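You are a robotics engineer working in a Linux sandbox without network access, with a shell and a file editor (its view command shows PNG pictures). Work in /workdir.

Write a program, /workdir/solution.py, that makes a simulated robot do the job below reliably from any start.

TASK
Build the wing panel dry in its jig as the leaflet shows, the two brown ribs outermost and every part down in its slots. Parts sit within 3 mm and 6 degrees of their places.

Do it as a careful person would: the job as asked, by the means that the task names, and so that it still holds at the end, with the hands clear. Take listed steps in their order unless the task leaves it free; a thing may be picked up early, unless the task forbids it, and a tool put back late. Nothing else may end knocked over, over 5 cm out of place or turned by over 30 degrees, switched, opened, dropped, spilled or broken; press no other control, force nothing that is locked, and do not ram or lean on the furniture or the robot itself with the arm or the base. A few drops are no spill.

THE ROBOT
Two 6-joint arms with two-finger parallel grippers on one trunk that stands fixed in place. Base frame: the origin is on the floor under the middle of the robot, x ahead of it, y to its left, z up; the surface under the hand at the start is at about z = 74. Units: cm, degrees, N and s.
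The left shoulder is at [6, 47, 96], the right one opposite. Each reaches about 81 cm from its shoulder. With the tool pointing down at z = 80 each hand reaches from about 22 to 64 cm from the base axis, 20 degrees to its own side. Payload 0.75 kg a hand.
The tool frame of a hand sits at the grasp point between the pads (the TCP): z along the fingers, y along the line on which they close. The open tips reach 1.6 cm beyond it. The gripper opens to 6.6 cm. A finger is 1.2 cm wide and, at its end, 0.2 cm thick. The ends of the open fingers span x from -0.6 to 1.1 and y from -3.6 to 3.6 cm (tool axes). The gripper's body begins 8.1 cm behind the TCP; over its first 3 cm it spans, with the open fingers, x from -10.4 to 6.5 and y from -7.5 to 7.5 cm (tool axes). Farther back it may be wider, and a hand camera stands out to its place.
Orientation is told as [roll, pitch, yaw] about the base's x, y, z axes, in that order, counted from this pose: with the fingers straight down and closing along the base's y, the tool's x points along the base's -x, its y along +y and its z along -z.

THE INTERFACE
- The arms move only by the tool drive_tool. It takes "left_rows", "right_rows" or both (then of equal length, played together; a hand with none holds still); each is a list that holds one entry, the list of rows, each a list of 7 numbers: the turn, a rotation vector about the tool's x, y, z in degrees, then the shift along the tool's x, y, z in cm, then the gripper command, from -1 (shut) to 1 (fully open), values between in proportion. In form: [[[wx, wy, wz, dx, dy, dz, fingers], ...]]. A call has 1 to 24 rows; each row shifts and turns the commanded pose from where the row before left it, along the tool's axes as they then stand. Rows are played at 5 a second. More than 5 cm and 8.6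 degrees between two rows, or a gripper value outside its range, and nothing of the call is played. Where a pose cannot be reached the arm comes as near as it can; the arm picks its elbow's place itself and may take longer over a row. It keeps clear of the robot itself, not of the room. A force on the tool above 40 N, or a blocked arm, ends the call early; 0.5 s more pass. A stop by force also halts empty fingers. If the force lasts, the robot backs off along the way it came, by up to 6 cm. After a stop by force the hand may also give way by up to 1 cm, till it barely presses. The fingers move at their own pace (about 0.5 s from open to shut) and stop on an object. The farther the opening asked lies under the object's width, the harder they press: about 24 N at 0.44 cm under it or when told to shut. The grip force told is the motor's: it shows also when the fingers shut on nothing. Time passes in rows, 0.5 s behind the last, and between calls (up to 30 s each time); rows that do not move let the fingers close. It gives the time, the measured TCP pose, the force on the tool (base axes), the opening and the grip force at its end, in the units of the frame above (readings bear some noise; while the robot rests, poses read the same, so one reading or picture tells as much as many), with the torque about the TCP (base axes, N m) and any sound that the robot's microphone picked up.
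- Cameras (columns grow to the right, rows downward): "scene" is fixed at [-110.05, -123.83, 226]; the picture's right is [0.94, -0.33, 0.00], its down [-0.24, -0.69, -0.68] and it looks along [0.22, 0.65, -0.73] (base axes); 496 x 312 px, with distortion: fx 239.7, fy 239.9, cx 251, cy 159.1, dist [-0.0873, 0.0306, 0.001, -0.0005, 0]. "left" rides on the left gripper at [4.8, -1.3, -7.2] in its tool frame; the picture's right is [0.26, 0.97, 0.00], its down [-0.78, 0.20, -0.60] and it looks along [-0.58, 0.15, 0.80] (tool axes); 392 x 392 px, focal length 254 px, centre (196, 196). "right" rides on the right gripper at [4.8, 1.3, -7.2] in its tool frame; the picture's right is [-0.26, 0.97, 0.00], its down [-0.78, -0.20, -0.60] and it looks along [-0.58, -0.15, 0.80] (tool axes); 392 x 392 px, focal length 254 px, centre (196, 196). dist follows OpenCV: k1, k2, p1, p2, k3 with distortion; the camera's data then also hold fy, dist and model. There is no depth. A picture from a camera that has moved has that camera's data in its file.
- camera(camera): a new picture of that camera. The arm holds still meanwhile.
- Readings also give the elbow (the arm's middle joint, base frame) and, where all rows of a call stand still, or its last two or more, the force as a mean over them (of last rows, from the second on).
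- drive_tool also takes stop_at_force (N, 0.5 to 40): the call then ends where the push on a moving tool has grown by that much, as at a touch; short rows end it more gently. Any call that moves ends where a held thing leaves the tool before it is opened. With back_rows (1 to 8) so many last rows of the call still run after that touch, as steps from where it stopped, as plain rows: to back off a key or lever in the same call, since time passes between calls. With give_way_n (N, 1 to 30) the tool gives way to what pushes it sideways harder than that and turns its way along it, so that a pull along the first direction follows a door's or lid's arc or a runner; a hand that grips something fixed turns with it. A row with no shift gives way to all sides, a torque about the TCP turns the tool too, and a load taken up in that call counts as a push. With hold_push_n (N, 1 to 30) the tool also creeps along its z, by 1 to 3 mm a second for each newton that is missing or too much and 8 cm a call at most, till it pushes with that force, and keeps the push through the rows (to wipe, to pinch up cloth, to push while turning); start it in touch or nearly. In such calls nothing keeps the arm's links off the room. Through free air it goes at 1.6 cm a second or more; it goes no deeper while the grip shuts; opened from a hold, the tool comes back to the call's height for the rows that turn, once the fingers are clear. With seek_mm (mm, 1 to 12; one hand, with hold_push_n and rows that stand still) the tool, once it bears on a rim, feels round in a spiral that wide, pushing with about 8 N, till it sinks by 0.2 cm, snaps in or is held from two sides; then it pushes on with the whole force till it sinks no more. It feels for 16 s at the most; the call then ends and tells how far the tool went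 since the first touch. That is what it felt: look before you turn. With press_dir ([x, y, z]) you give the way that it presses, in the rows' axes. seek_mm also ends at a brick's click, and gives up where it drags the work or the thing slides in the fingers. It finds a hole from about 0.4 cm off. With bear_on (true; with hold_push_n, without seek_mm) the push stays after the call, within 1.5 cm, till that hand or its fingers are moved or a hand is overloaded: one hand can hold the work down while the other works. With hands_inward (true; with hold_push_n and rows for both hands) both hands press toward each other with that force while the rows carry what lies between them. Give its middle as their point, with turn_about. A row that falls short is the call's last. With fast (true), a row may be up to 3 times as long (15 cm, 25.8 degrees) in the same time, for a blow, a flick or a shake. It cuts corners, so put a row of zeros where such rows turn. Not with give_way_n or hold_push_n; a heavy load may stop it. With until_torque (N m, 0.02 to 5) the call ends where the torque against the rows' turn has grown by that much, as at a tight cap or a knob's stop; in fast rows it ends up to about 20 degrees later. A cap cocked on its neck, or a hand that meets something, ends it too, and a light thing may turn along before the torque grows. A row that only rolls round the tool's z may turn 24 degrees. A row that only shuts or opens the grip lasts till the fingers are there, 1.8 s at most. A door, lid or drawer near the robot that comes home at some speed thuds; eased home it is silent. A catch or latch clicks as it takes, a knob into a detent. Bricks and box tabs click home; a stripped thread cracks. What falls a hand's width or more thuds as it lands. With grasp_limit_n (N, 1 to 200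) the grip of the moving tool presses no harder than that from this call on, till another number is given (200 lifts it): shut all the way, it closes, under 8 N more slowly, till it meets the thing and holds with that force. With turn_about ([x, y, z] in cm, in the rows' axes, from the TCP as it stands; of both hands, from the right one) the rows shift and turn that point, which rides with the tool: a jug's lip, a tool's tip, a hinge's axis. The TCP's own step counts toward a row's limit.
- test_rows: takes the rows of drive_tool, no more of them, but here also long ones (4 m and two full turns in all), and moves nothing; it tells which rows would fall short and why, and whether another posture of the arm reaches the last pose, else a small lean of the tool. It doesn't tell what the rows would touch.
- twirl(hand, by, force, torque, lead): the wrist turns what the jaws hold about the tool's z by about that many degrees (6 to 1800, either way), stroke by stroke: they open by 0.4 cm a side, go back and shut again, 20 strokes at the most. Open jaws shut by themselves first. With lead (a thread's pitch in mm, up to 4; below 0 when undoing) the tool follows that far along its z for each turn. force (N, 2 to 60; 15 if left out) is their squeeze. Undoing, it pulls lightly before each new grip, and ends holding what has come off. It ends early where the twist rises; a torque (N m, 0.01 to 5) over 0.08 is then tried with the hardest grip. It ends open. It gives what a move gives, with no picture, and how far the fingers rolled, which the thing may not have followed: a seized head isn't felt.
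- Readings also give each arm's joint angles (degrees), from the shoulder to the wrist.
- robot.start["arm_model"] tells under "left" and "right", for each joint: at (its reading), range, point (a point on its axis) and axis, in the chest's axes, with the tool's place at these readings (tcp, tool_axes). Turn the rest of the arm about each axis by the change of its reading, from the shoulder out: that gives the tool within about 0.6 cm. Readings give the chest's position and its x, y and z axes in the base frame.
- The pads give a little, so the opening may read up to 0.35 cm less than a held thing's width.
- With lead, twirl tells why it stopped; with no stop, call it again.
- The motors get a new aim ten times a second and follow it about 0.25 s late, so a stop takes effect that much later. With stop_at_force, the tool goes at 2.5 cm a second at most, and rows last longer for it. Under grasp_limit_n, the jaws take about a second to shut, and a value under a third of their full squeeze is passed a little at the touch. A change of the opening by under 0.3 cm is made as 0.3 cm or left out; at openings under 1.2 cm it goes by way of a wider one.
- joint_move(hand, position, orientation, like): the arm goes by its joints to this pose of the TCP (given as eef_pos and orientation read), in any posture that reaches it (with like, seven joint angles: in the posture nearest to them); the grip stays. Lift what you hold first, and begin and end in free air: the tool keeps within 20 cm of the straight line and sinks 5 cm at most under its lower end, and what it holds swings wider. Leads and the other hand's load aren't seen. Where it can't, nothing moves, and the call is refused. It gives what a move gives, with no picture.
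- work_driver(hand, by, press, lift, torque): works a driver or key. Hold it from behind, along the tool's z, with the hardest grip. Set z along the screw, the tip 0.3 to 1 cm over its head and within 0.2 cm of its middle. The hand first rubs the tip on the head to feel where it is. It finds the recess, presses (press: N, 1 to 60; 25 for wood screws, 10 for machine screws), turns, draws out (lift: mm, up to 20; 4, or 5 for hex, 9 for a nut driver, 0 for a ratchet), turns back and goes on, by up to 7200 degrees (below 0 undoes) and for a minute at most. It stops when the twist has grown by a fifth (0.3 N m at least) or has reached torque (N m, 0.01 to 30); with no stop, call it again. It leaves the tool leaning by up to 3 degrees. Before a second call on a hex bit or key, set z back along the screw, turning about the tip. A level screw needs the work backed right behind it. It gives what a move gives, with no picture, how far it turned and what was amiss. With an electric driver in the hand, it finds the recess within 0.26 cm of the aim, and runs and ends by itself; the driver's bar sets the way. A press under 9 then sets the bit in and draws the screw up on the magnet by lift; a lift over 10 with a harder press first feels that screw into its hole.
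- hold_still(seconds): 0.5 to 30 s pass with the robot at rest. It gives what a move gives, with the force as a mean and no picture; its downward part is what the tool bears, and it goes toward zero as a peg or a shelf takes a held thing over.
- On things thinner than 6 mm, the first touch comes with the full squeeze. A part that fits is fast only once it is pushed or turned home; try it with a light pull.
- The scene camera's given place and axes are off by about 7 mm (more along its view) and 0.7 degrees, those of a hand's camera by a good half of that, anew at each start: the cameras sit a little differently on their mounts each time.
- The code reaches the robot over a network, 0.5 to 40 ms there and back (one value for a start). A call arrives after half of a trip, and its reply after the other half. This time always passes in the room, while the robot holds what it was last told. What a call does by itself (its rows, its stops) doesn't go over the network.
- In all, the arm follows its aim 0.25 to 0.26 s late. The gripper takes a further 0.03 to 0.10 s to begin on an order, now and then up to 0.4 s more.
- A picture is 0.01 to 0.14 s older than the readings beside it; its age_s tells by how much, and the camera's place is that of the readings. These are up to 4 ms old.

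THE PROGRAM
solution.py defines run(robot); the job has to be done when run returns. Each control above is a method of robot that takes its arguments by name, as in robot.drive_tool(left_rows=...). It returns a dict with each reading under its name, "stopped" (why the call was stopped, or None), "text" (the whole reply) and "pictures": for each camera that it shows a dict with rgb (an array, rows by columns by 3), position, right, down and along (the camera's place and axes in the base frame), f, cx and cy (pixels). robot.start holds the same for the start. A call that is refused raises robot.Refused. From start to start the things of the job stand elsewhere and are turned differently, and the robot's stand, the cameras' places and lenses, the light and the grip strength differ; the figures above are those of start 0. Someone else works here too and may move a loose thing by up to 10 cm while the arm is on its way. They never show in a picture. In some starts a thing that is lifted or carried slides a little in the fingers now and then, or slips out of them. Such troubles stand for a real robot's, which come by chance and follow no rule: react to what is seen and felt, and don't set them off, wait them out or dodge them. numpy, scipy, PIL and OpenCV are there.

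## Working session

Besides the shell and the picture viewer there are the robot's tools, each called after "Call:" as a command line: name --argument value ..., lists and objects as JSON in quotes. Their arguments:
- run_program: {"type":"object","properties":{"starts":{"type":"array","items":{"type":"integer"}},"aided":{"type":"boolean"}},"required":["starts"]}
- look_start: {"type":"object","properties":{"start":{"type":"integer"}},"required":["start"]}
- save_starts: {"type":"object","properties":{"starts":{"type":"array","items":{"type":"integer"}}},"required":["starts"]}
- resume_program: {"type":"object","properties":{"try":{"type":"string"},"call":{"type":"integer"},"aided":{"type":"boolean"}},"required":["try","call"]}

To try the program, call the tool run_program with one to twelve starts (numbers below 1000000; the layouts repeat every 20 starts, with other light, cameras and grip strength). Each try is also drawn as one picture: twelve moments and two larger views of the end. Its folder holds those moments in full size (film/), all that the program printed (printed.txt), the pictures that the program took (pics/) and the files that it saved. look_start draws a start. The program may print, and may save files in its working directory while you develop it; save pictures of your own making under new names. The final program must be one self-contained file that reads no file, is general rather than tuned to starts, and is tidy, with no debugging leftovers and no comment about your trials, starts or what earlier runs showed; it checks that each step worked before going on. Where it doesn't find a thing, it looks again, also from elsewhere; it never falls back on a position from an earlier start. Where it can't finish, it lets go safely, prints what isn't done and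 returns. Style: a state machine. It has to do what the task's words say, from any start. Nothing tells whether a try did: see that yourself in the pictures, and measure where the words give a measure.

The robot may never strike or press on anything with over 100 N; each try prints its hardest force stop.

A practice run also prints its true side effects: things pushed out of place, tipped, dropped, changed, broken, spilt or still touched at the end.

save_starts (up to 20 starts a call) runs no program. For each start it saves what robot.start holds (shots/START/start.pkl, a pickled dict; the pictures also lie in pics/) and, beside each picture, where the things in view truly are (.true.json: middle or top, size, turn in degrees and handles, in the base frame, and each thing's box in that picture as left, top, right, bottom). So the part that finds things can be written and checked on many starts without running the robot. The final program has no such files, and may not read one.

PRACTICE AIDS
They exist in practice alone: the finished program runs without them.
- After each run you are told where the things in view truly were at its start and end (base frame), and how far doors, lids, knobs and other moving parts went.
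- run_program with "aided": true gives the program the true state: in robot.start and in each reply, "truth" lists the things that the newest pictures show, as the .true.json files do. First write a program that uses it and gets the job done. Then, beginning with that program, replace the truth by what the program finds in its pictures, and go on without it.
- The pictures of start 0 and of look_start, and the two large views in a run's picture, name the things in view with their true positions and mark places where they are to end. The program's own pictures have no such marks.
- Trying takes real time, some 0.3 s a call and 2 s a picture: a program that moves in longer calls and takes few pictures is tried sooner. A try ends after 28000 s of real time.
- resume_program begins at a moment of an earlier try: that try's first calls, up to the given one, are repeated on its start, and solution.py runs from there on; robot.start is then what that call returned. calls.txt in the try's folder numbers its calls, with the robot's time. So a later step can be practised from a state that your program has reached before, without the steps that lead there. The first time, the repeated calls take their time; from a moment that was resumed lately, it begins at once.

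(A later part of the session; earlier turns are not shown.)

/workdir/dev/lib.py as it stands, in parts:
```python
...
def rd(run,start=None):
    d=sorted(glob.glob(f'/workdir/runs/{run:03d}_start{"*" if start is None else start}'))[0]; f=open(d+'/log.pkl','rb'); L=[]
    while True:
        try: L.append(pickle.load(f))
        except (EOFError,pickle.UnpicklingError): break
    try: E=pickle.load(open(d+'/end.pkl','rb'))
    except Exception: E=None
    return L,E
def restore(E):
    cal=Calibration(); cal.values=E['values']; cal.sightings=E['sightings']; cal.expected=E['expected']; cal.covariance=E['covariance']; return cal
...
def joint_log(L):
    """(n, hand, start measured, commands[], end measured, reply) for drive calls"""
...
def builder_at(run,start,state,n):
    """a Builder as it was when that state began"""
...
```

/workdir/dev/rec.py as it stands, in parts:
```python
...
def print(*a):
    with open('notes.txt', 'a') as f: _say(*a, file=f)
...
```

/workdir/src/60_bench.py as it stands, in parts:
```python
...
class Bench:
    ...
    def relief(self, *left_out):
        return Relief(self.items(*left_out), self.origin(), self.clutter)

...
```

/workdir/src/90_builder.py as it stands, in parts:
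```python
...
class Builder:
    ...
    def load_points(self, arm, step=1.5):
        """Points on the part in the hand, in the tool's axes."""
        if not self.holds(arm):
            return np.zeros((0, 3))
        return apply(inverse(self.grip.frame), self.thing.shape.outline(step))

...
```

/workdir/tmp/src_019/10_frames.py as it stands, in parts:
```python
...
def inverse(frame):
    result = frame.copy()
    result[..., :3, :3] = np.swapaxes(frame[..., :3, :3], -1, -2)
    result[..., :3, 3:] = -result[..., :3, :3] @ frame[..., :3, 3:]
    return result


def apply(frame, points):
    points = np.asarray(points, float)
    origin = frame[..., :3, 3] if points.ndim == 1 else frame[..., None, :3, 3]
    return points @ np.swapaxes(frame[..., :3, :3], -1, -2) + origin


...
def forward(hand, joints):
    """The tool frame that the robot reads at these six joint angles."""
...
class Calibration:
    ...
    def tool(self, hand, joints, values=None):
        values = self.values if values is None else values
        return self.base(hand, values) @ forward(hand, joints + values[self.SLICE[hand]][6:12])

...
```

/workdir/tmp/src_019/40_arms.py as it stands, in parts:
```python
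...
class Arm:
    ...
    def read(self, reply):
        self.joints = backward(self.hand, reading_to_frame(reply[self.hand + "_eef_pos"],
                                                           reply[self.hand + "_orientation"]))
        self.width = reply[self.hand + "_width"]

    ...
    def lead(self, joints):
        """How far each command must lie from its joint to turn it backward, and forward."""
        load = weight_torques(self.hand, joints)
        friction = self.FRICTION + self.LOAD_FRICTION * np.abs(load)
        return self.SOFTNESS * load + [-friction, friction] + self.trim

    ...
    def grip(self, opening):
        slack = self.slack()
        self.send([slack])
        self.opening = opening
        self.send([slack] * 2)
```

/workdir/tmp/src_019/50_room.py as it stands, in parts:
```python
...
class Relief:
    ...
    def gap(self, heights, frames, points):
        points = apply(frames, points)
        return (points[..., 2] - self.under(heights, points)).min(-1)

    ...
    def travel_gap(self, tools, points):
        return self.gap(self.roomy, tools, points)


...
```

```bash
cd /workdir && cat > tmp/a71.py <<'E'
exec(open('/workdir/dev/lib.py').read())
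L,E=rd(19,71); cal=restore(E)
for n,h,q0,Q,q1,r in joint_log(L):
    if 190<=n<=194:
        print(n,h,'start',q0,'end',q1, r['stopped'], r[h+'_width'], r[h+'_wrist_force'], r['clock'])
        print(r['text'][:900])
        if n in (191,192):
            for q in Q:
                T=forward(h,q); print('   ',q,T[:3,3],T[:3,2])
        print('  tool', forward(h,q1)[:3,3], 'elbow', r[h+'_elbow'], r[h+'_joint angles'], 'other', r['right_eef_pos'])
E
python3 tmp/a71.py
```

```text
190 left start [  34.97   59.57   51.71  -21.1    52.07 -130.42] end [  34.98   54.63   49.72  -19.54   59.1  -133.19] None 0.52 [-0.9, 0.5, -3.4] 402.3
clock: 402.3
left_eef_pos: [60.85, 15.62, 82.85]
left_orientation: [-2.2, 24.3, -176.3]
left_wrist_force: [-0.9, 0.5, -3.4]
left_torque: [-0.02, -0.08, 0.02]
left_width: 0.52
left_finger_force: 29.0
left_joint angles: [35.0, 54.7, 0.0, 49.7, -19.6, 59.1, -133.1]
left_elbow: [28.9, 30.99, 108.49]
right_eef_pos: [32.63, -56.66, 102.09]
right_orientation: [-3.7, 2.0, 2.3]
right_wrist_force: [2.9, -0.7, 0.3]
right_torque: [-0.02, 0.04, 0.1]
right_width: 6.6
right_finger_force: 0.0
right_joint angles: [-17.0, -13.3, 0.0, 112.0, -4.2, 82.0, -18.8]
right_elbow: [4.9, -46.7, 126.6]
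left joints allow a turn about the tool's z of: [40.0, -300.0]
chest position: [0.01, 0.0, 95.98]
chest axes: [[1.0, 0.0, 0.0], [0.0, 1.0, 0.0], [0.0, 0.0, 1.0]]
  tool [60.85 15.62 82.85] elbow [28.9, 30.99, 108.49] [35.0, 54.7, 0.0, 49.7, -19.6, 59.1, -133.1] other [32.63, -56.66, 102.09]
191 left start [  34.98   54.63   49.72  -19.54   59.1  -133.19] end [46.33 46.89 65.91 -2.37 49.11  0.91] None 0.53 [10.1, -2.4, 1.3] 407.9
clock: 407.9
left_eef_pos: [47.79, 4.13, 81.53]
left_orientation: [2.0, -18.1, -47.0]
left_wrist_force: [10.1, -2.4, 1.3]
left_torque: [0.32, -0.09, -0.14]
left_width: 0.53
left_finger_force: 29.3
left_joint angles: [46.3, 47.0, 0.0, 65.7, -2.3, 49.2, 0.8]
left_elbow: [24.0, 28.21, 112.09]
right_eef_pos: [32.61, -56.66, 102.09]
right_orientation: [-3.7, 2.0, 2.3]
right_wrist_force: [2.2, -0.8, -0.1]
right_torque: [0.0, 0.02, 0.03]
right_width: 6.6
right_finger_force: 0.1
right_joint angles: [-17.0, -13.4, 0.0, 112.1, -4.2, 82.0, -18.8]
right_elbow: [4.9, -46.7, 126.6]
left joints allow a turn about the tool's z of: [170.0, -170.0]
chest position: [0.01, 0.01, 95.98]
chest axes: [[1.0, 0.0, 0.0], [0.0, 1.0, -0.0001], [0.0, 0.0001, 1.0]]
    [  34.96   51.89   49.32  -19.6    58.57 -133.22] [61.59 15.11 86.19] [ 0.46  0.03 -0.89]
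    [  35.44   52.22   49.66  -19.3    58.88 -131.18] [61.03 14.77 85.55] [ 0.44  0.03 -0.9 ]
    [  35.81   52.     50.15  -18.77   58.59 -127.3 ] [60.65 14.33 85.46] [ 0.44  0.02 -0.9 ]
    [  36.39   51.69   50.89  -17.95   58.13 -121.36] [60.07 13.65 85.31] [ 0.43  0.01 -0.9 ]
    [  36.96   51.35   51.67  -17.14   57.66 -115.41] [59.47 12.99 85.18] [ 0.42 -0.01 -0.91]
    [  37.53   51.04   52.39  -16.32   57.22 -109.49] [58.88 12.33 85.05] [ 0.41 -0.02 -0.91]
    [  38.1    50.7    53.15  -15.51   56.77 -103.55] [58.27 11.69 84.93] [ 0.4  -0.03 -0.91]
    [ 38.67  50.4   53.86 -14.7   56.33 -97.64] [57.65 11.06 84.8 ] [ 0.4  -0.05 -0.92]
    [ 39.24  50.09  54.59 -13.89  55.88 -91.73] [57.03 10.44 84.68] [ 0.39 -0.06 -0.92]
    [ 39.8   49.74  55.37 -13.08  55.41 -85.84] [56.4   9.85 84.57] [ 0.38 -0.07 -0.92]
    [ 40.37  49.44  56.08 -12.27  54.98 -79.95] [55.76  9.25 84.46] [ 0.37 -0.09 -0.92]
    [ 40.94  49.12  56.83 -11.47  54.53 -74.06] [55.12  8.67 84.35] [ 0.36 -0.1  -0.93]
    [ 41.51  48.81  57.55 -10.67  54.08 -68.19] [54.47  8.1  84.24] [ 0.35 -0.11 -0.93]
    [ 42.08  48.49  58.29  -9.87  53.63 -62.31] [53.81  7.54 84.15] [ 0.34 -0.12 -0.93]
    [ 42.64  48.18  59.    -9.07  53.2  -56.47] [53.16  7.   84.05] [ 0.33 -0.14 -0.93]
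    [ 43.2   47.87  59.72  -8.27  52.76 -50.62] [52.49  6.47 83.96] [ 0.33 -0.15 -0.93]
    [ 43.78  47.54  60.49  -7.48  52.3  -44.75] [51.81  5.96 83.87] [ 0.32 -0.16 -0.94]
    [ 44.34  47.24  61.18  -6.69  51.88 -38.92] [51.14  5.45 83.78] [ 0.31 -0.17 -0.94]
    [ 44.9   46.91  61.94  -5.9   51.42 -33.1 ] [50.46  4.96 83.7 ] [ 0.3  -0.18 -0.94]
    [ 45.46  46.6   62.66  -5.11  50.99 -27.28] [49.78  4.48 83.62] [ 0.29 -0.19 -0.94]
    [ 46.02  46.29  63.37  -4.32  50.56 -21.48] [49.09  4.02 83.55] [ 0.28 -0.2  -0.94]
    [ 46.58  45.99  64.08  -3.53  50.12 -15.67] [48.41  3.56 83.46] [ 0.27 -0.21 -0.94]
    [47.14 45.67 64.83 -2.74 49.68 -9.88] [47.71  3.13 83.4 ] [ 0.26 -0.22 -0.94]
    [47.7  45.35 65.56 -1.96 49.24 -4.08] [47.01  2.7  83.33] [ 0.25 -0.23 -0.94]
    [48.26 45.05 66.28 -1.17 48.79  1.7 ] [46.31  2.28 83.26] [ 0.24 -0.24 -0.94]
  tool [47.79  4.13 81.53] elbow [24.0, 28.21, 112.09] [46.3, 47.0, 0.0, 65.7, -2.3, 49.2, 0.8] other [32.61, -56.66, 102.09]
192 left start [46.33 46.89 65.91 -2.37 49.11  0.91] end [44.87 44.31 73.28  0.74 45.55 53.06] stopped in row 12 (left hand): the arm was blocked; the commanded pose is now the measured one 1.04 [-2.0, 6.2, 0.9] 410.6
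clock: 410.6
left_eef_pos: [46.71, 6.21, 80.27]
left_orientation: [-14.0, -9.5, 9.8]
left_wrist_force: [-2.0, 6.2, 0.9]
left_torque: [0.19, 0.02, -0.32]
left_width: 1.04
left_finger_force: 28.4
left_joint angles: [44.9, 44.4, 0.0, 73.1, 0.8, 45.6, 53.0]
left_elbow: [23.9, 29.2, 113.32]
right_eef_pos: [32.53, -56.65, 102.08]
right_orientation: [-3.6, 2.2, 2.2]
right_wrist_force: [-1.2, -0.1, -1.2]
right_torque: [-0.01, -0.05, 0.01]
right_width: 6.6
right_finger_force: 0.1
right_joint angles: [-17.1, -13.4, 0.0, 112.1, -4.2, 82.2, -18.8]
right_elbow: [4.9, -46.7, 126.6]
left joints allow a turn about the tool's z of: [230.0, -120.0]
chest position: [-0.0, 0.01, 95.98]
chest axes: [[1.0, 0.0, 0.0], [0.0, 1.0, -0.0002], [0.0, 0.0002, 1.0]]
stops so far: 1
stopped in row 12 (left hand): the arm was blocked; the commanded pose is now the measured one
    [48.26 45.05 66.28 -1.17 48.79  1.7 ] [46.31  2.28 83.26] [ 0.24 -0.24 -0.94]
    [48.82 44.74 67.   -0.39 48.36  7.47] [45.61  1.88 83.2 ] [ 0.23 -0.25 -0.94]
    [49.37 44.43 67.73  0.39 47.92 13.23] [44.91  1.49 83.13] [ 0.22 -0.26 -0.94]
    [49.93 44.12 68.45  1.17 47.49 18.99] [44.21  1.12 83.07] [ 0.21 -0.27 -0.94]
    [50.48 43.81 69.16  1.94 47.06 24.74] [43.51  0.76 83.02] [ 0.2  -0.28 -0.94]
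    [51.04 43.5  69.89  2.72 46.63 30.49] [42.8   0.4  82.97] [ 0.19 -0.29 -0.94]
    [51.58 43.21 70.59  3.51 46.19 36.2 ] [42.1   0.06 82.91] [ 0.18 -0.3  -0.94]
    [52.15 42.89 71.32  4.28 45.77 41.95] [41.38 -0.26 82.86] [ 0.17 -0.3  -0.94]
    [52.69 42.6  72.03  5.07 45.34 47.65] [40.68 -0.58 82.81] [ 0.16 -0.31 -0.94]
    [53.24 42.3  72.73  5.84 44.91 53.37] [39.97 -0.88 82.77] [ 0.15 -0.32 -0.94]
    [53.79 41.99 73.46  6.61 44.48 59.08] [39.26 -1.17 82.72] [ 0.14 -0.33 -0.94]
    [54.35 41.68 74.17  7.39 44.05 64.79] [38.55 -1.45 82.68] [ 0.13 -0.33 -0.93]
    [54.89 41.39 74.88  8.17 43.62 70.48] [37.85 -1.71 82.64] [ 0.12 -0.34 -0.93]
    [55.44 41.08 75.61  8.94 43.19 76.16] [37.14 -1.96 82.59] [ 0.11 -0.35 -0.93]
    [55.99 40.79 76.29  9.71 42.78 81.84] [36.45 -2.21 82.56] [ 0.1  -0.35 -0.93]
    [56.54 40.47 77.04 10.49 42.33 87.52] [35.73 -2.43 82.52] [ 0.09 -0.36 -0.93]
    [57.08 40.18 77.72 11.26 41.92 93.18] [35.04 -2.65 82.49] [ 0.08 -0.37 -0.93]
    [57.63 39.89 78.42 12.03 41.5  98.85] [34.34 -2.86 82.46] [ 0.07 -0.37 -0.93]
    [ 58.18  39.59  79.14  12.81  41.07 104.5 ] [33.64 -3.05 82.43] [ 0.06 -0.38 -0.92]
    [ 58.72  39.29  79.83  13.58  40.66 110.15] [32.95 -3.24 82.4 ] [ 0.05 -0.38 -0.92]
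    [ 59.27  38.99  80.55  14.35  40.22 115.8 ] [32.25 -3.41 82.37] [ 0.04 -0.39 -0.92]
    [ 59.8   38.68  81.27  15.12  39.8  121.43] [31.57 -3.56 82.34] [ 0.04 -0.39 -0.92]
    [ 60.35  38.39  81.96  15.9   39.38 127.06] [30.88 -3.72 82.32] [ 0.03 -0.4  -0.92]
    [ 60.89  38.09  82.65  16.65  38.97 132.7 ] [30.2  -3.86 82.29] [ 0.02 -0.4  -0.92]
    [ 61.24  37.89  83.13  17.16  38.67 136.34] [29.75 -3.94 82.28] [ 0.01 -0.41 -0.91]
  tool [46.71  6.21 80.27] elbow [23.9, 29.2, 113.32] [44.9, 44.4, 0.0, 73.1, 0.8, 45.6, 53.0] other [32.53, -56.65, 102.08]
193 left start [44.87 44.31 73.28  0.74 45.55 53.06] end [44.78 44.35 73.2   0.54 45.7  53.  ] None 0.97 [-1.5, 6.0, -4.2] 411.4
clock: 411.4
left_eef_pos: [46.8, 6.32, 80.26]
left_orientation: [-13.8, -9.6, 9.7]
left_wrist_force: [-1.5, 6.0, -4.2]
left_torque: [0.24, -0.07, -0.36]
left_width: 0.97
left_finger_force: 28.9
left_joint angles: [44.8, 44.4, 0.0, 73.1, 0.6, 45.7, 52.9]
left_elbow: [23.9, 29.2, 113.32]
right_eef_pos: [32.54, -56.65, 102.09]
right_orientation: [-3.6, 2.2, 2.2]
right_wrist_force: [-2.1, 1.4, -1.2]
right_torque: [-0.02, -0.07, -0.01]
right_width: 6.6
right_finger_force: 0.0
right_joint angles: [-17.1, -13.4, 0.0, 112.1, -4.2, 82.2, -18.8]
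right_elbow: [4.9, -46.7, 126.6]
left joints allow a turn about the tool's z of: [230.0, -120.0]
chest position: [0.01, 0.01, 95.98]
chest axes: [[1.0, 0.0, 0.0], [0.0, 1.0, -0.0001], [0.0, 0.0001, 1.0]]
stops so far: 1
  tool [46.8   6.32 80.26] elbow [23.9, 29.2, 113.32] [44.8, 44.4, 0.0, 73.1, 0.6, 45.7, 52.9] other [32.54, -56.65, 102.09]
194 left start [44.78 44.35 73.2   0.54 45.7  53.  ] end [45.47 43.83 73.17  1.33 44.49 53.19] None 1.87 [1.6, -0.6, -4.1] 412.5
clock: 412.5
left_eef_pos: [46.57, 5.3, 80.94]
left_orientation: [-15.7, -10.0, 9.9]
left_wrist_force: [1.6, -0.6, -4.1]
left_mean force: [0.57, 0.6, -3.21]
left_torque: [0.02, -0.04, -0.03]
left_width: 1.87
left_finger_force: 0.1
left_joint angles: [45.5, 43.9, 0.0, 73.1, 1.3, 44.5, 53.2]
left_elbow: [23.6, 29.1, 113.5]
right_eef_pos: [32.55, -56.65, 102.09]
right_orientation: [-3.6, 2.2, 2.2]
right_wrist_force: [-2.3, 0.8, -1.1]
right_mean force: [-1.68, 0.68, -1.07]
right_torque: [-0.01, -0.06, -0.02]
right_width: 6.6
right_finger_force: 0.2
right_joint angles: [-17.1, -13.4, 0.0, 112.1, -4.2, 82.2, -18.8]
right_elbow: [4.9, -46.7, 126.6]
left joints allow a turn about the tool's z of: [230.0, -120.0]
chest position: [0.01, 0.0, 95.98]
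chest axes: [[1.0, 0.0, 0.0], [0.0, 1.0, 0.0], [0.0, 0.0, 1.0]]
stops so far: 1
  tool [46.57  5.3  80.94] elbow [23.6, 29.1, 113.5] [45.5, 43.9, 0.0, 73.1, 1.3, 44.5, 53.2] other [32.55, -56.65, 102.09]
```

```bash
cd /workdir && cat > tmp/a71.py <<'E'
exec(open('/workdir/dev/lib.py').read())
L,E=rd(19,71); cal=restore(E)
B=builder_at(19,71,'carry',190); rel=B.relief(); arm=B.grip.arm
print([(t.kind,t.middle) for t in B.bench.things if t.seat is not None])
pts=B.load_points(arm)
for n,h,q0,Q,q1,r in joint_log(L):
    if 190<=n<=192:
        for q in list(Q[::2]):
            g=q-arm.lead(q).mean(0); T=B.calibration.tool(h,g); P=apply(T,pts)
            print(n,T[:3,3],'low',P[P[:,2].argmin()],'gap',rel.travel_gap(T,pts).round(2), rel.gap(rel.exact,T,pts).round(2))
        T=B.calibration.tool(h,q1); P=apply(T,pts);print('meas',T[:3,3],'low',P[P[:,2].argmin()],'gap',rel.travel_gap(T,pts).round(2), apply(T@inverse(B.grip.frame),[[-6.65,0,0],[6.65,0,0]]))
for nm,k,r in L[186:200]:
    if isinstance(r,dict) and r.get('truth'): print(nm,[(t['name'],t['centre']) for t in r['truth'] if 'end' in t['name']])
E
python3 tmp/a71.py; ls runs/019_start71/film runs/019_start71/pics | head -80
```

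```text
[('main spar', array([ 47.91, -12.99,  77.62])), ('rear spar', array([ 55.41, -12.89,  77.08])), ('end rib', array([50.73,  2.06, 77.71]))]
190 [60.85 16.26 76.86] low [70.27 17.33 74.53] gap -17.4 -14.36
190 [61.14 16.12 78.86] low [57.34 16.08 76.48] gap -15.67 -12.63
190 [61.25 16.06 81.13] low [57.46 16.01 78.72] gap -13.74 -10.7
190 [61.23 16.08 83.16] low [57.44 16.03 80.75] gap -11.68 -8.64
190 [61.21 16.09 84.13] low [57.43 16.04 81.72] gap -10.71 -7.67
meas [60.94 16.3  82.81] low [70.36 17.39 80.46] gap -11.47 [[57.14 15.97 80.49]
 [70.39 17.09 80.46]]
191 [61.21 16.09 84.13] low [57.43 16.04 81.72] gap -10.71 -7.67
191 [60.27 15.31 83.42] low [69.59 17.01 81.01] gap -9.41 -6.37
191 [59.11 13.97 83.18] low [67.97 16.97 80.37] gap -7.28 -4.24
191 [57.93 12.67 82.97] low [66.09 16.84 79.6 ] gap -4.59 -1.55
191 [56.71 11.41 82.76] low [63.94 16.58 78.71] gap -1.64 1.4
191 [55.46 10.22 82.57] low [61.55 16.15 77.77] gap 0.27 2.06
191 [54.19  9.06 82.4 ] low [58.97 15.5  76.82] gap -0.68 1.45
191 [52.9   7.96 82.24] low [56.23 14.61 75.92] gap -1.58 1.92
191 [51.58  6.9  82.1 ] low [53.38 13.48 75.1 ] gap -2.4 1.1
191 [50.25  5.89 81.97] low [50.5  12.1  74.43] gap -3.07 0.43
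191 [48.9   4.94 81.85] low [47.64 10.49 73.91] gap -3.59 -0.09
191 [47.54  4.04 81.74] low [44.84  8.68 73.58] gap -3.92 -0.42
191 [46.17  3.18 81.64] low [42.62  7.1  73.43] gap -4.07 -0.92
meas [48.09  4.56 81.73] low [44.23  8.12 73.5 ] gap -4.0 [[51.15  1.43 82.68]
 [44.44  8.33 73.5 ]]
192 [46.17  3.18 81.64] low [42.62  7.1  73.43] gap -4.07 -0.92
192 [44.8   2.37 81.55] low [40.06  5.06 73.44] gap -4.06 -1.2
192 [43.42  1.62 81.48] low [37.73  2.92 73.64] gap -3.86 -0.36
192 [42.03  0.91 81.4 ] low [35.66  0.73 74.01] gap -3.49 0.01
192 [40.64  0.25 81.34] low [33.87 -1.45 74.52] gap -2.98 -0.12
192 [39.26 -0.36 81.29] low [32.39 -3.57 75.14] gap -2.36 0.5
192 [37.87 -0.92 81.25] low [31.22 -5.58 75.82] gap -1.68 1.18
192 [36.5  -1.43 81.21] low [30.36 -7.41 76.51] gap -0.99 1.87
192 [35.12 -1.9  81.18] low [29.78 -9.04 77.19] gap -0.31 2.55
192 [33.75 -2.32 81.15] low [ 29.44 -10.42  77.79] gap 0.29 3.15
192 [32.39 -2.7  81.12] low [ 29.31 -11.52  78.28] gap 0.78 3.64
192 [31.05 -3.03 81.11] low [ 29.34 -12.33  78.64] gap 1.14 4.0
192 [29.95 -3.26 81.09] low [29.79  0.55 78.73] gap 1.23 4.09
meas [47.04  6.62 80.48] low [40.74  3.97 73.5 ] gap -4.0 [[51.45  7.33 80.64]
 [40.78  3.69 73.58]]
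drive_tool [('end rib', [50.2, 1.5, 77.7]), ('end rib', [63.4, 15.8, 76.1])]
drive_tool [('end rib', [50.2, 1.5, 77.7]), ('end rib', [63.4, 15.8, 76.1])]
drive_tool [('end rib', [50.2, 1.5, 77.7]), ('end rib', [63.4, 15.8, 76.1])]
drive_tool [('end rib', [50.2, 1.5, 77.7]), ('end rib', [63.4, 15.8, 76.1])]
drive_tool [('end rib', [50.2, 1.5, 77.7]), ('end rib', [63.4, 15.8, 82.0])]
drive_tool [('end rib', [50.2, 1.5, 77.7]), ('end rib', [46.6, 5.2, 79.3])]
drive_tool [('end rib', [50.2, 1.5, 77.7]), ('end rib', [44.5, 6.1, 78.5])]
drive_tool [('end rib', [50.2, 1.5, 77.7]), ('end rib', [44.6, 6.1, 78.5])]
drive_tool [('end rib', [50.2, 1.5, 77.7]), ('end rib', [44.6, 8.3, 74.3])]
drive_tool [('end rib', [50.2, 1.5, 77.7]), ('end rib', [44.6, 8.3, 74.3])]
joint_move [('end rib', [50.2, 1.5, 77.7]), ('end rib', [44.6, 8.3, 74.3])]
drive_tool [('end rib', [50.2, 1.5, 77.7]), ('end rib', [44.6, 8.3, 74.3])]
drive_tool [('end rib', [50.2, 1.5, 77.7]), ('end rib', [44.6, 8.3, 74.3])]
drive_tool [('end rib', [50.2, 1.5, 77.7]), ('end rib', [44.6, 8.3, 74.3])]
runs/019_start71/film:
00_0s.png
01_30s.png
02_71s.png
03_102s.png
04_132s.png
05_197s.png
06_272s.png
07_341s.png
08_431s.png
09_597s.png
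10_943s.png
11_1056s.png

runs/019_start71/pics:
000_left.json
000_left.png
000_right.json
000_right.png
000_scene.json
000_scene.png
005_right.json
005_right.png
009_right.json
009_right.png
012_right.json
012_right.png
016_right.json
016_right.png
020_right.json
020_right.png
024_right.json
024_right.png
027_right.json
027_right.png
033_left.json
033_left.png
037_left.json
037_left.png
041_left.json
041_left.png
045_left.json
045_left.png
048_left.json
048_left.png
052_left.json
052_left.png
056_left.json
056_left.png
061_right.json
061_right.png
064_right.json
064_right.png
068_right.json
068_right.png
070_right.json
070_right.png
073_right.json
073_right.png
078_left.json
078_left.png
082_left.json
082_left.png
084_left.json
084_left.png
089_right.json
089_right.png
092_right.json
092_right.png
094_right.json
094_right.png
107_right.json
107_right.png
111_left.json
111_left.png
122_right.json
122_right.png
123_left.json
123_left.png
128_right.json
```

```bash
cd /workdir && grep -v '^     ' runs/019_start60/notes.txt | sed -n '/^\[192\]/,$p' | grep -v "missing {}" | cut -c1-150 | awk '/STOPPED/{c=70} c>0{print; c--}' | head -220
```

```text
  STOPPED 631 TEST DROP servo mount at [54.3 -6.  82.9]
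   INTERRUPTED TEST DROP servo mount at [54.3 -6.  82.9]
   TROUBLE 1 TEST DROP servo mount at [54.3 -6.  82.9]
[631] recover
   TROUBLE 2 the servo mount is not where it was
[635] survey
   match_standing servo mount 0.17 287 [52.27 -1.35 77.71] [0.12 0.07 0.99]
   match_fallen servo mount 0.45 535 [51.77 -2.57 80.63] [ 0.16 -0.13  0.98]
   found servo mount [51.77 -2.57 80.63] up [ 0.16 -0.13  0.98] heading 17
[646] examine
   match_standing servo mount 0.47 625 [51.78 -2.51 80.59] [ 0.16 -0.12  0.98]
   match_fallen servo mount 0.47 625 [51.78 -2.51 80.59] [ 0.16 -0.12  0.98]
   examined servo mount [51.78 -2.51 80.59] up [ 0.16 -0.12  0.98] heading 17
[654] approach servo mount right cost 1.6 lean 24 at [-1.    0.    1.26] [51.78 -2.51 80.59] up [ 0.16 -0.12  0.98] heading 17
   located servo mount 0.51 247 [-0.02 -0.    0.06 -0.1   0.19 -0.05] max [0.04 0.01 0.07]
[657] pick
   width 1.12 grasp [0.05 0.   0.03 0.   0.01 0.  ]
[665] carry
[666] aim
   located servo mount 0.48 263 [ 0.16 -0.   -0.05 -0.4  -0.77 -0.29] max [0.17 0.02 0.11]
   in hand [-0.11  0.01 -0.12  0.49 -0.77 -0.1 ] width 1.12
[670] insert
[677] release
[680] inspect
   located servo mount 0.34 245 [ 0.13  0.1   0.07  2.02 -0.15 -1.37] max [0.19 0.19 0.16]
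   SEAT [56.36 -6.77 76.15] OK
[684] examine
   examined carbon tube [ 45.47 -26.59  75.77] up [ 0. -0.  1.] heading -85
[691] approach carbon tube right cost 1.2 lean 12 at [-0.   -6.3   0.23] [ 45.47 -26.59  75.77] up [ 0. -0.  1.] heading -85
   located carbon tube 0.38 163 [-0.06 -0.01 -0.02  0.04 -0.03  0.05] max [0.02 0.08 0.04]
[694] pick
   width 0.89 grasp [-0.03  0.   -0.07 -0.   -0.06  0.  ]
[701] carry
[704] aim
   located carbon tube 0.57 294 [ 0.01 -0.04  0.28  0.96  0.02 -0.06] max [0.04 0.06 0.55]
   in hand [ 0.   -0.01  0.18 -0.   -0.96 -0.07] width 0.89
[707] insert
[715] release
[718] inspect
   located carbon tube 0.59 293 [-0.05  0.09  0.01  0.13  0.01  0.06] max [0.07 0.09 0.05]
   SEAT [50.6   0.8  77.81] OK
[722] examine
   examined stringer [ 45.92 -30.45  75.77] up [-0.24 -0.    0.97] heading -85
[728] approach stringer right cost 9.8 lean 0 at [-0.   -1.3   0.05] [ 45.92 -30.45  75.77] up [-0.24 -0.    0.97] heading -85
   located stringer 0.57 276 [ 0.1   0.   -0.01  0.04 -2.89 -0.14] max [0.01 0.14 0.05]
[730] pick
   width 0.48 grasp [-0.1   0.   -0.03 -0.   -0.06 -0.  ]
[738] carry
[739] aim
   located stringer 0.5 125 [ 0.    0.   -0.01  0.09 -0.07  0.  ] max [0.   0.   0.03]
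   in hand [-0.    0.   -0.01 -0.07  0.09  0.  ] width 0.48
[740] insert
[746] release
[749] inspect
   located stringer 0.7 258 [ 0.    0.    0.01  0.07 -0.38 -0.02] max [0.   0.01 0.03]
   rest [ 49. -22.  74.] 
[752] approach stringer right cost 4.2 lean 24 at [ -0.   -11.3    0.21] [ 49.   -22.    74.41] up [0.01 0.   1.  ] heading -90
   located stringer 0.71 204 [-0.06  0.1   0.02  0.05  0.18  0.05] max [0.1  0.07 0.03]
[755] pick
   width 0.48 grasp [-0.    0.   -0.04 -0.    0.06 -0.  ]
[762] carry
[765] aim
   located stringer 0.6 353 [ 0.05 -0.13 -0.54 -3.18  0.14 -0.11] max [0.08 0.15 1.44]
   in hand [ 0.06 -0.03  0.12 -0.09  3.18 -0.15] width 0.48
[769] insert
[778] release
[781] inspect
   located stringer 0.51 436 [ 0.08  0.11  0.43  1.   -5.07 -0.61] max [0.24 0.12 0.75]
   SEAT [58.16  0.71 77.72] 
[785] scrutinise
  STOPPED 856 TEST DROP stringer at [43.  -0.9 87.3]
   INTERRUPTED TEST DROP stringer at [43.  -0.9 87.3]
   TROUBLE 2 TEST DROP stringer at [43.  -0.9 87.3]
[856] recover
   TROUBLE 3 the stringer is not where it was
[860] survey
   match_standing stringer 0.61 657 [43.72 -8.66 76.3 ] [-0.32 -0.17  0.93]
   match_fallen stringer 0.61 654 [46.28 -3.09 77.42] [0.34 0.18 0.92]
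   found stringer [46.29 -3.09 77.41] up [-0.35 -0.18  0.92] heading 155
[875] examine
   match_standing stringer 0.67 985 [46.31 -3.12 77.37] [0.28 0.18 0.94]
   match_fallen stringer 0.69 983 [46.31 -3.12 77.37] [-0.31 -0.18  0.93]
   examined stringer [46.31 -3.12 77.37] up [0.3  0.18 0.94] heading -25
[881] approach stringer left cost 3.3 lean 12 at [ 0.   12.5   0.13] [46.31 -3.12 77.37] up [0.3  0.18 0.94] heading -25
   located stringer 0.65 192 [ 0.05 -0.    0.03 -0.05 -1.61  0.09] max [0.05 0.04 0.07]
[883] pick
   width 0.48 grasp [ 0.01 -0.   -0.13 -0.   -0.18  0.  ]
[891] carry
[892] aim
   located stringer 0.57 377 [ 0.04  0.12 -0.46  2.52 -0.11  0.11] max [0.08 0.14 1.18]
   in hand [ 0.08  0.02  0.11 -0.13  2.52  0.09] width 0.48
[896] insert
[901] release
[904] inspect
   located stringer 0.5 422 [ 0.09 -0.15  0.03  0.29  0.17  0.3 ] max [0.18 0.16 0.12]
   SEAT [58.16  0.71 77.72] OK
[908] examine
   examined leading edge [ 46.3  -35.27  76.44] up [0.01 0.   1.  ] heading 95
[915] approach leading edge right cost 2.6 lean 12 at [-0.   -6.3   0.53] [ 46.3  -35.27  76.44] up [0.01 0.   1.  ] heading 95
   located leading edge 0.58 228 [-0.1  -0.04 -0.04  0.03  0.5   0.14] max [0.06 0.13 0.05]
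[918] pick
   width 1.62 grasp [-0.02 -0.   -0.03 -0.   -0.22  0.  ]
[925] carry
[926] aim
   located leading edge 0.66 298 [-0.01  0.11  0.01  0.29 -0.37  0.01] max [0.02 0.11 0.09]
   in hand [-0.1   0.01 -0.05  0.36 -0.29  0.09] width 1.6
[929] insert
[935] release
[938] inspect
   located leading edge 0.41 342 [ 0.02  0.07  0.03 -0.23  0.01  0.13] max [0.06 0.08 0.09]
   SEAT [48.09  0.82 76.15] OK
[942] examine
   examined trailing edge [ 63.76 -47.18  74.65] up [0. 0. 1.] heading 95
[948] approach trailing edge right cost 20.2 lean 0 at [0.  3.7 0. ] [ 63.76 -47.18  74.65] up [0. 0. 1.] heading 95
   located trailing edge 0.73 190 [ 0.82 -0.   -0.01 -0.07  0.12  0.13] max [0.08 0.85 0.03]
[951] pick
   width 3.63 grasp [-0.17 -0.   -0.05 -0.   -0.48 -0.  ]
[958] carry
[959] aim
   located trailing edge 0.64 173 [-0.02  0.   -0.26  3.67 -0.1  -0.12] max [0.11 0.05 1.24]
   in hand [ 0.01  0.01 -0.03  0.1  -3.67 -0.12] width 3.63
[960] insert
[963] release
[966] inspect
   located trailing edge 0.45 183 [-0.01  0.    0.01 -0.19 -0.01  0.09] max [0.01 0.03 0.06]
   rest [ 46.83 -41.52  75.25] 
[969] approach trailing edge right cost 14.1 lean 12 at [ -0.   -12.5    0.08] [ 46.83 -41.53  75.9 ] up [-0. -0.  1.] heading 95
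   located trailing edge 0.58 132 [ 0.05  0.02  0.03 -0.14 -0.08 -0.31] max [0.05 0.13 0.07]
[971] pick
   width 3.64 grasp [-0.09  0.   -0.01 -0.   -0.47  0.  ]
[978] carry
[979] aim
   located trailing edge 0.55 332 [-0.12 -7.71 -0.25 -5.09  1.35  0.87] max [0.37 7.79 1.72]
   in hand [ 7.51  0.04  1.72 -1.49  5.09  0.58] width 3.63
[983] carry
[986] aim
   located trailing edge 0.85 176 [ 0.03 -0.04  0.   -0.   -0.63 -0.21] max [0.05 0.09 0.02]
   in hand [ 0.04 -0.01  0.01  0.66 -0.   -0.02] width 3.63
[987] insert
[990] release
```

```bash
cd /workdir && grep -v '^     ' runs/019_start60/notes.txt | awk '/^\[190\]|^\[18[0-9]\]/{p=1} p{print}' | grep -v "missing {}" | cut -c1-150 | head -150; for s in 65 66 67; do echo == $s;  grep -v '^     ' runs/019_start$s/notes.txt | grep -A14 "hold_out" | cut -c1-150; done
```

```text
[182] pick
   width 0.48 grasp [-0.07  0.    0.12  0.    0.05  0.  ]
[191] carry
  STOPPED 192 TEST DROP end rib at [33.6  3.9 81.4]
   INTERRUPTED TEST DROP end rib at [33.6  3.9 81.4]
   TROUBLE 1 TEST DROP end rib at [33.6  3.9 81.4]
[192] recover
   TROUBLE 2 the end rib is not where it was
[196] survey
   match_standing end rib 0.16 248 [40.91  8.79 75.02] [ 0.07 -0.21  0.98]
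   match_fallen end rib 0.57 398 [41.29  8.7  75.65] [ 0.02 -0.91  0.42]
   found end rib [41.29  8.7  75.65] up [ 0.02 -0.91  0.42] heading 60
[211] examine
   match_standing end rib 0.55 661 [41.34  8.69 75.58] [ 0.01 -0.91  0.42]
   match_fallen end rib 0.55 661 [41.34  8.69 75.58] [ 0.01 -0.91  0.42]
   examined end rib [41.34  8.69 75.58] up [ 0.01 -0.91  0.42] heading 61
[219] approach end rib left cost 17.7 lean 90 at [-1.3   0.17  1.47] [41.34  8.69 75.58] up [ 0.01 -0.91  0.42] heading 61
   located end rib 0.59 243 [-0.03 -0.02  0.    0.18  0.01  0.08] max [0.01 0.03 0.03]
[224] pick
   width 2.88 grasp [-0.09  0.    0.02 -0.    0.22  0.  ]
[231] carry
[231] hold_out
   located end rib 0.52 414 [ 0.12 -0.28  0.04 -4.56 -1.95  0.94] max [0.27 0.37 0.32]
   in hand [ 0.02  0.04  0.19 -4.87 -0.94  0.94] width 2.88
[235] take_over
   located end rib 0.47 159 [ 0.14  0.07 -0.09 -1.05 -0.03 -0.24] max [0.13 0.12 0.18]
   INTERRUPTED the fingers missed the end rib
   TROUBLE 3 the fingers missed the end rib
[247] recover
[250] carry
[250] hold_out
   located end rib 0.61 408 [-0.01 -0.01 -0.    1.16 -0.26 -0.26] max [0.06 0.04 0.06]
   in hand [-0.02 -0.    0.03  1.09  0.2   0.5 ] width 2.88
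[257] take_over
   located end rib 0.45 172 [ 0.11 -0.04  0.   -0.34 -0.07 -0.02] max [0.07 0.09 0.04]
   INTERRUPTED the fingers missed the end rib
   TROUBLE 4 the fingers missed the end rib
[268] recover
[271] carry
[271] hold_out
   located end rib 0.56 403 [ 0.01  0.02  0.   -0.22  0.19 -0.05] max [0.04 0.03 0.03]
   in hand [ 0.02 -0.   -0.02 -0.17  0.07 -0.22] width 2.86
[278] take_over
   located end rib 0.4 157 [-0.11 -0.02  0.01 -0.85 -0.12 -0.19] max [0.1  0.1  0.04]
[295] carry
[299] aim
   located end rib 0.43 205 [-0.04  0.01 -0.29  0.22  0.07  0.01] max [0.04 0.01 0.3 ]
   in hand [ 0.1   0.   -0.28 -0.22  0.07 -0.04] width 0.53
[303] insert
[314] release
[317] inspect
   located end rib 0.5 299 [-0.    0.    0.06  1.01  0.05 -0.28] max [0.01 0.06 0.07]
   SEAT [ 55.55 -14.26  76.15] OK
[321] approach foam rib left cost 0.9 lean 24 at [1.35 0.   1.16] [65.08 43.4  76.08] up [0.01 0.   1.  ] heading -7
   located foam rib 0.62 291 [-0.01 -0.    0.05  0.2  -0.24 -0.32] max [0.02 0.04 0.07]
[325] pick
   width 0.48 grasp [0.06 0.   0.12 0.   0.28 0.  ]
[333] carry
[334] aim
   located foam rib 0.5 396 [ 0.09  0.   -0.14 -0.37 -0.14 -0.15] max [0.09 0.04 0.16]
   in hand [ 0.02 -0.01 -0.16 -0.4   0.14  0.02] width 0.48
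[338] insert
[343] release
[346] inspect
   located foam rib 0.48 381 [ 0.03 -0.03  0.04  0.58  0.    0.38] max [0.03 0.1  0.04]
   SEAT [55.84 10.74 76.15] OK
[350] approach foam rib left cost 1.5 lean 33 at [1.35 0.   1.22] [63.   26.   76.07] up [ 0. -0.  1.] heading -7
   located foam rib 0.54 436 [-0.02  0.05  0.07  0.19  0.51 -0.13] max [0.02 0.06 0.13]
[355] pick
   width 0.48 grasp [-0.03 -0.    0.04  0.   -0.16 -0.  ]
[363] carry
[364] aim
   located foam rib 0.54 324 [ 0.06  0.    0.    0.07 -0.74  0.03] max [0.06 0.01 0.09]
   in hand [-0.05  0.   -0.01 -0.07 -0.74 -0.01] width 0.48
[368] insert
[373] release
[376] inspect
   located foam rib 0.32 443 [-0.07 -0.08 -0.22  0.08 -0.1   0.2 ] max [0.08 0.11 0.23]
   SEAT [55.78  5.74 76.15] OK
[380] approach foam rib left cost 6.2 lean 12 at [-1.9   0.    1.08] [64.2  36.45 76.1 ] up [0.01 0.   1.  ] heading -7
   located foam rib 0.6 339 [ 0.01 -0.04  0.06 -0.26 -0.02 -0.15] max [0.01 0.05 0.06]
[385] pick
   width 0.51 grasp [ 0.2   0.   -0.06  0.    0.34  0.  ]
[392] carry
[393] aim
   located foam rib 0.68 209 [ 0.01 -0.01 -0.03  0.06  0.16  0.03] max [0.02 0.02 0.05]
   in hand [ 0.01  0.01 -0.03  0.06 -0.16  0.02] width 0.51
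[394] insert
[397] release
[400] inspect
   located foam rib 0.49 317 [ 0.04 -0.02  0.02 -0.09  0.15  0.42] max [0.07 0.05 0.04]
   rest [32.  6. 74.] 
[403] approach foam rib right cost 0.9 lean 24 at [1.35 0.   1.16] [32.02  6.05 75.53] up [-0. -0.  1.] heading 90
   located foam rib 0.42 379 [ 0.11  0.19  0.03  4.04  0.21 -0.55] max [0.26 0.12 0.08]
[408] pick
   width 0.48 grasp [-0.1  -0.    0.06  0.   -0.02 -0.  ]
[417] carry
[420] aim
   located foam rib 0.45 378 [ 0.04  0.02 -0.31 -0.04 -2.1  -0.26] max [0.07 0.05 0.55]
   in hand [ 0.12  0.01 -0.23  0.15 -2.1  -0.22] width 0.48
[424] insert
[430] release
[433] inspect
   located foam rib 0.38 472 [ 0.03  0.08  0.04 -0.09 -0.08  0.01] max [0.03 0.08 0.05]
   SEAT [55.61 -9.26 76.15] OK
[437] approach foam rib left cost 7.2 lean 12 at [-1.9   0.    1.08] [65.51 46.87 76.09] up [0. 0. 1.] heading -7
   located foam rib 0.6 347 [-0.04 -0.03  0.04 -0.37 -0.09  0.01] max [0.05 0.02 0.06]
[441] pick
   width 0.48 grasp [0.   0.   0.03 0.   0.02 0.  ]
[448] carry
[450] aim
   located foam rib 0.67 226 [-0.02 -0.01  0.04  0.04 -0.    0.04] max [0.01 0.02 0.04]
   in hand [-0.02  0.01  0.04  0.04  0.    0.03] width 0.48
[451] insert
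[455] release
[458] inspect
   located foam rib 0.5 318 [-0.01  0.05  0.03  0.13  0.04  0.21] max [0.08 0.01 0.03]
   rest [32.  8. 74.] 
[461] approach foam rib right cost 1.9 lean 33 at [1.35 0.   1.22] [31.95  7.99 75.54] up [-0.  0.  1.] heading 90
   located foam rib 0.43 408 [ 0.16  0.2   0.07  4.24  0.43 -0.57] max [0.27 0.19 0.15]
[466] pick
   width 0.48 grasp [ 0.07  0.   -0.08  0.   -0.09 -0.  ]
[474] carry
[477] aim
   located foam rib 0.39 347 [ 0.03  0.01 -0.11 -0.01 -0.71 -0.32] max [0.03 0.05 0.19]
   in hand [ 0.04  0.   -0.08  0.19 -0.71 -0.27] width 0.48
[481] insert
[494] release
[497] inspect
   located foam rib 0.38 470 [0.02 0.02 0.04 0.02 0.13 0.02] max [0.03 0.02 0.05]
   SEAT [55.67 -4.26 76.15] OK
[501] approach foam rib left cost 8.5 lean 12 at [-1.9   0.    1.08] [63.8  32.96 76.09] up [ 0. -0.  1.] heading -7
   located foam rib 0.59 337 [-0.01 -0.03  0.03 -0.17 -0.15 -0.13] max [0.02 0.05 0.05]
[505] pick
   width 0.48 grasp [-0.02  0.   -0.02  0.   -0.18  0.  ]
[515] carry
[517] aim
   located foam rib 0.6 225 [ 0.01 -0.01 -0.03  0.01  0.41  0.11] max [0.03 0.01 0.08]
   in hand [ 0.01  0.01 -0.02  0.03 -0.41  0.11] width 0.48
[518] insert
[521] release
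[524] inspect
   located foam rib 0.52 311 [-0.01 -0.03  0.03 -0.04 -0.17 -0.01] max [0.01 0.03 0.05]
   rest [38. 30. 74.] 
[527] approach foam rib left cost 3.2 lean 42 at [1.35 0.   1.87] [38.   30.03 75.54] up [ 0. -0.  1.] heading -150
   located foam rib 0.47 417 [ 0.02  0.07  0.01 -0.02  0.33  0.17] max [0.02 0.09 0.04]
[530] pick
   width 0.48 grasp [-0.02  0.    0.06  0.    0.16  0.  ]
[537] carry
[539] aim
== 65
[241] hold_out
   located end rib 0.58 370 [ 0.28  0.09  0.03 -2.95 -1.3  -0.29] max [0.34 0.24 0.14]
   in hand [ 0.29  0.    0.05 -3.22 -0.29  0.02] width 2.9
[246] take_over
   located end rib 0.5 172 [ 0.01  0.03 -0.16  2.33 -0.14  0.  ] max [0.05 0.13 0.2 ]
[259] carry
[261] aim
   located end rib 0.42 241 [-0.07  0.02 -0.07  0.17  0.27  0.01] max [0.07 0.02 0.11]
   in hand [ 0.05  0.02 -0.09 -0.16  0.27  0.05] width 0.49
[265] insert
[272] release
[275] inspect
   located end rib 0.48 294 [-0.01 -0.04  0.03  0.31  0.09 -0.01] max [0.01 0.05 0.04]
   SEAT [ 50.23 -18.29  76.15] OK
[279] approach foam rib left cost 0.7 lean 12 at [1.35 0.   1.08] [51.8  19.38 76.05] up [0. 0. 1.] heading -8
== 66
[193] hold_out
   located end rib 0.59 358 [-0.51  0.05  0.02 -0.13 -1.09 -1.13] max [0.49 0.29 0.28]
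   in hand [ 0.54 -0.   -0.04 -0.1   1.13 -1.1 ] width 2.86
[199] take_over
   located end rib 0.7 158 [-0.26  0.05  0.23  1.17 -0.19 -0.37] max [0.34 0.13 0.03]
[214] carry
[217] aim
   located end rib 0.55 149 [-0.07 -0.01  0.01 -0.01  0.43  0.05] max [0.05 0.06 0.06]
   in hand [-0.04  0.01 -0.04 -0.05 -0.43  0.03] width 0.52
[218] insert
[222] release
[225] inspect
   located end rib 0.34 239 [ 0.   -0.19 -0.01  0.53 -0.06  0.09] max [0.16 0.16 0.01]
   rest [32.  0. 74.] 
[228] approach end rib right cost 0.6 lean 0 at [1.35 0.   1.  ] [32.14 -0.14 75.51] up [0.   0.01 1.  ] heading 45
== 67
[431] hold_out
   located foam rib 0.41 483 [ 0.13 -0.06 -0.01  1.28 -0.2   0.36] max [0.06 0.18 0.09]
   in hand [ 0.1  -0.02 -0.13  1.21  0.36 -0.46] width 2.91
[436] take_over
   located foam rib 0.48 250 [-0.09  0.02  0.04  3.47  0.07 -0.83] max [0.18 0.14 0.1 ]
[449] carry
[452] aim
   located foam rib 0.73 184 [-0.1  -0.01  0.   -0.02 -0.02 -0.01] max [0.04 0.09 0.  ]
   in hand [ 0.09 -0.01 -0.04  0.01 -0.02 -0.02] width 0.5
[453] insert
[456] release
[459] inspect
   located foam rib 0.59 277 [ 0.16 -0.07 -0.03 -0.31  0.61  0.19] max [0.05 0.2  0.1 ]
   rest [ 31.   -10.    74.59] 
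[462] approach foam rib right cost 1.0 lean 24 at [1.35 0.   1.16] [31.02 -9.81 76.07] up [-0.01 -0.01  1.  ] heading 105
```

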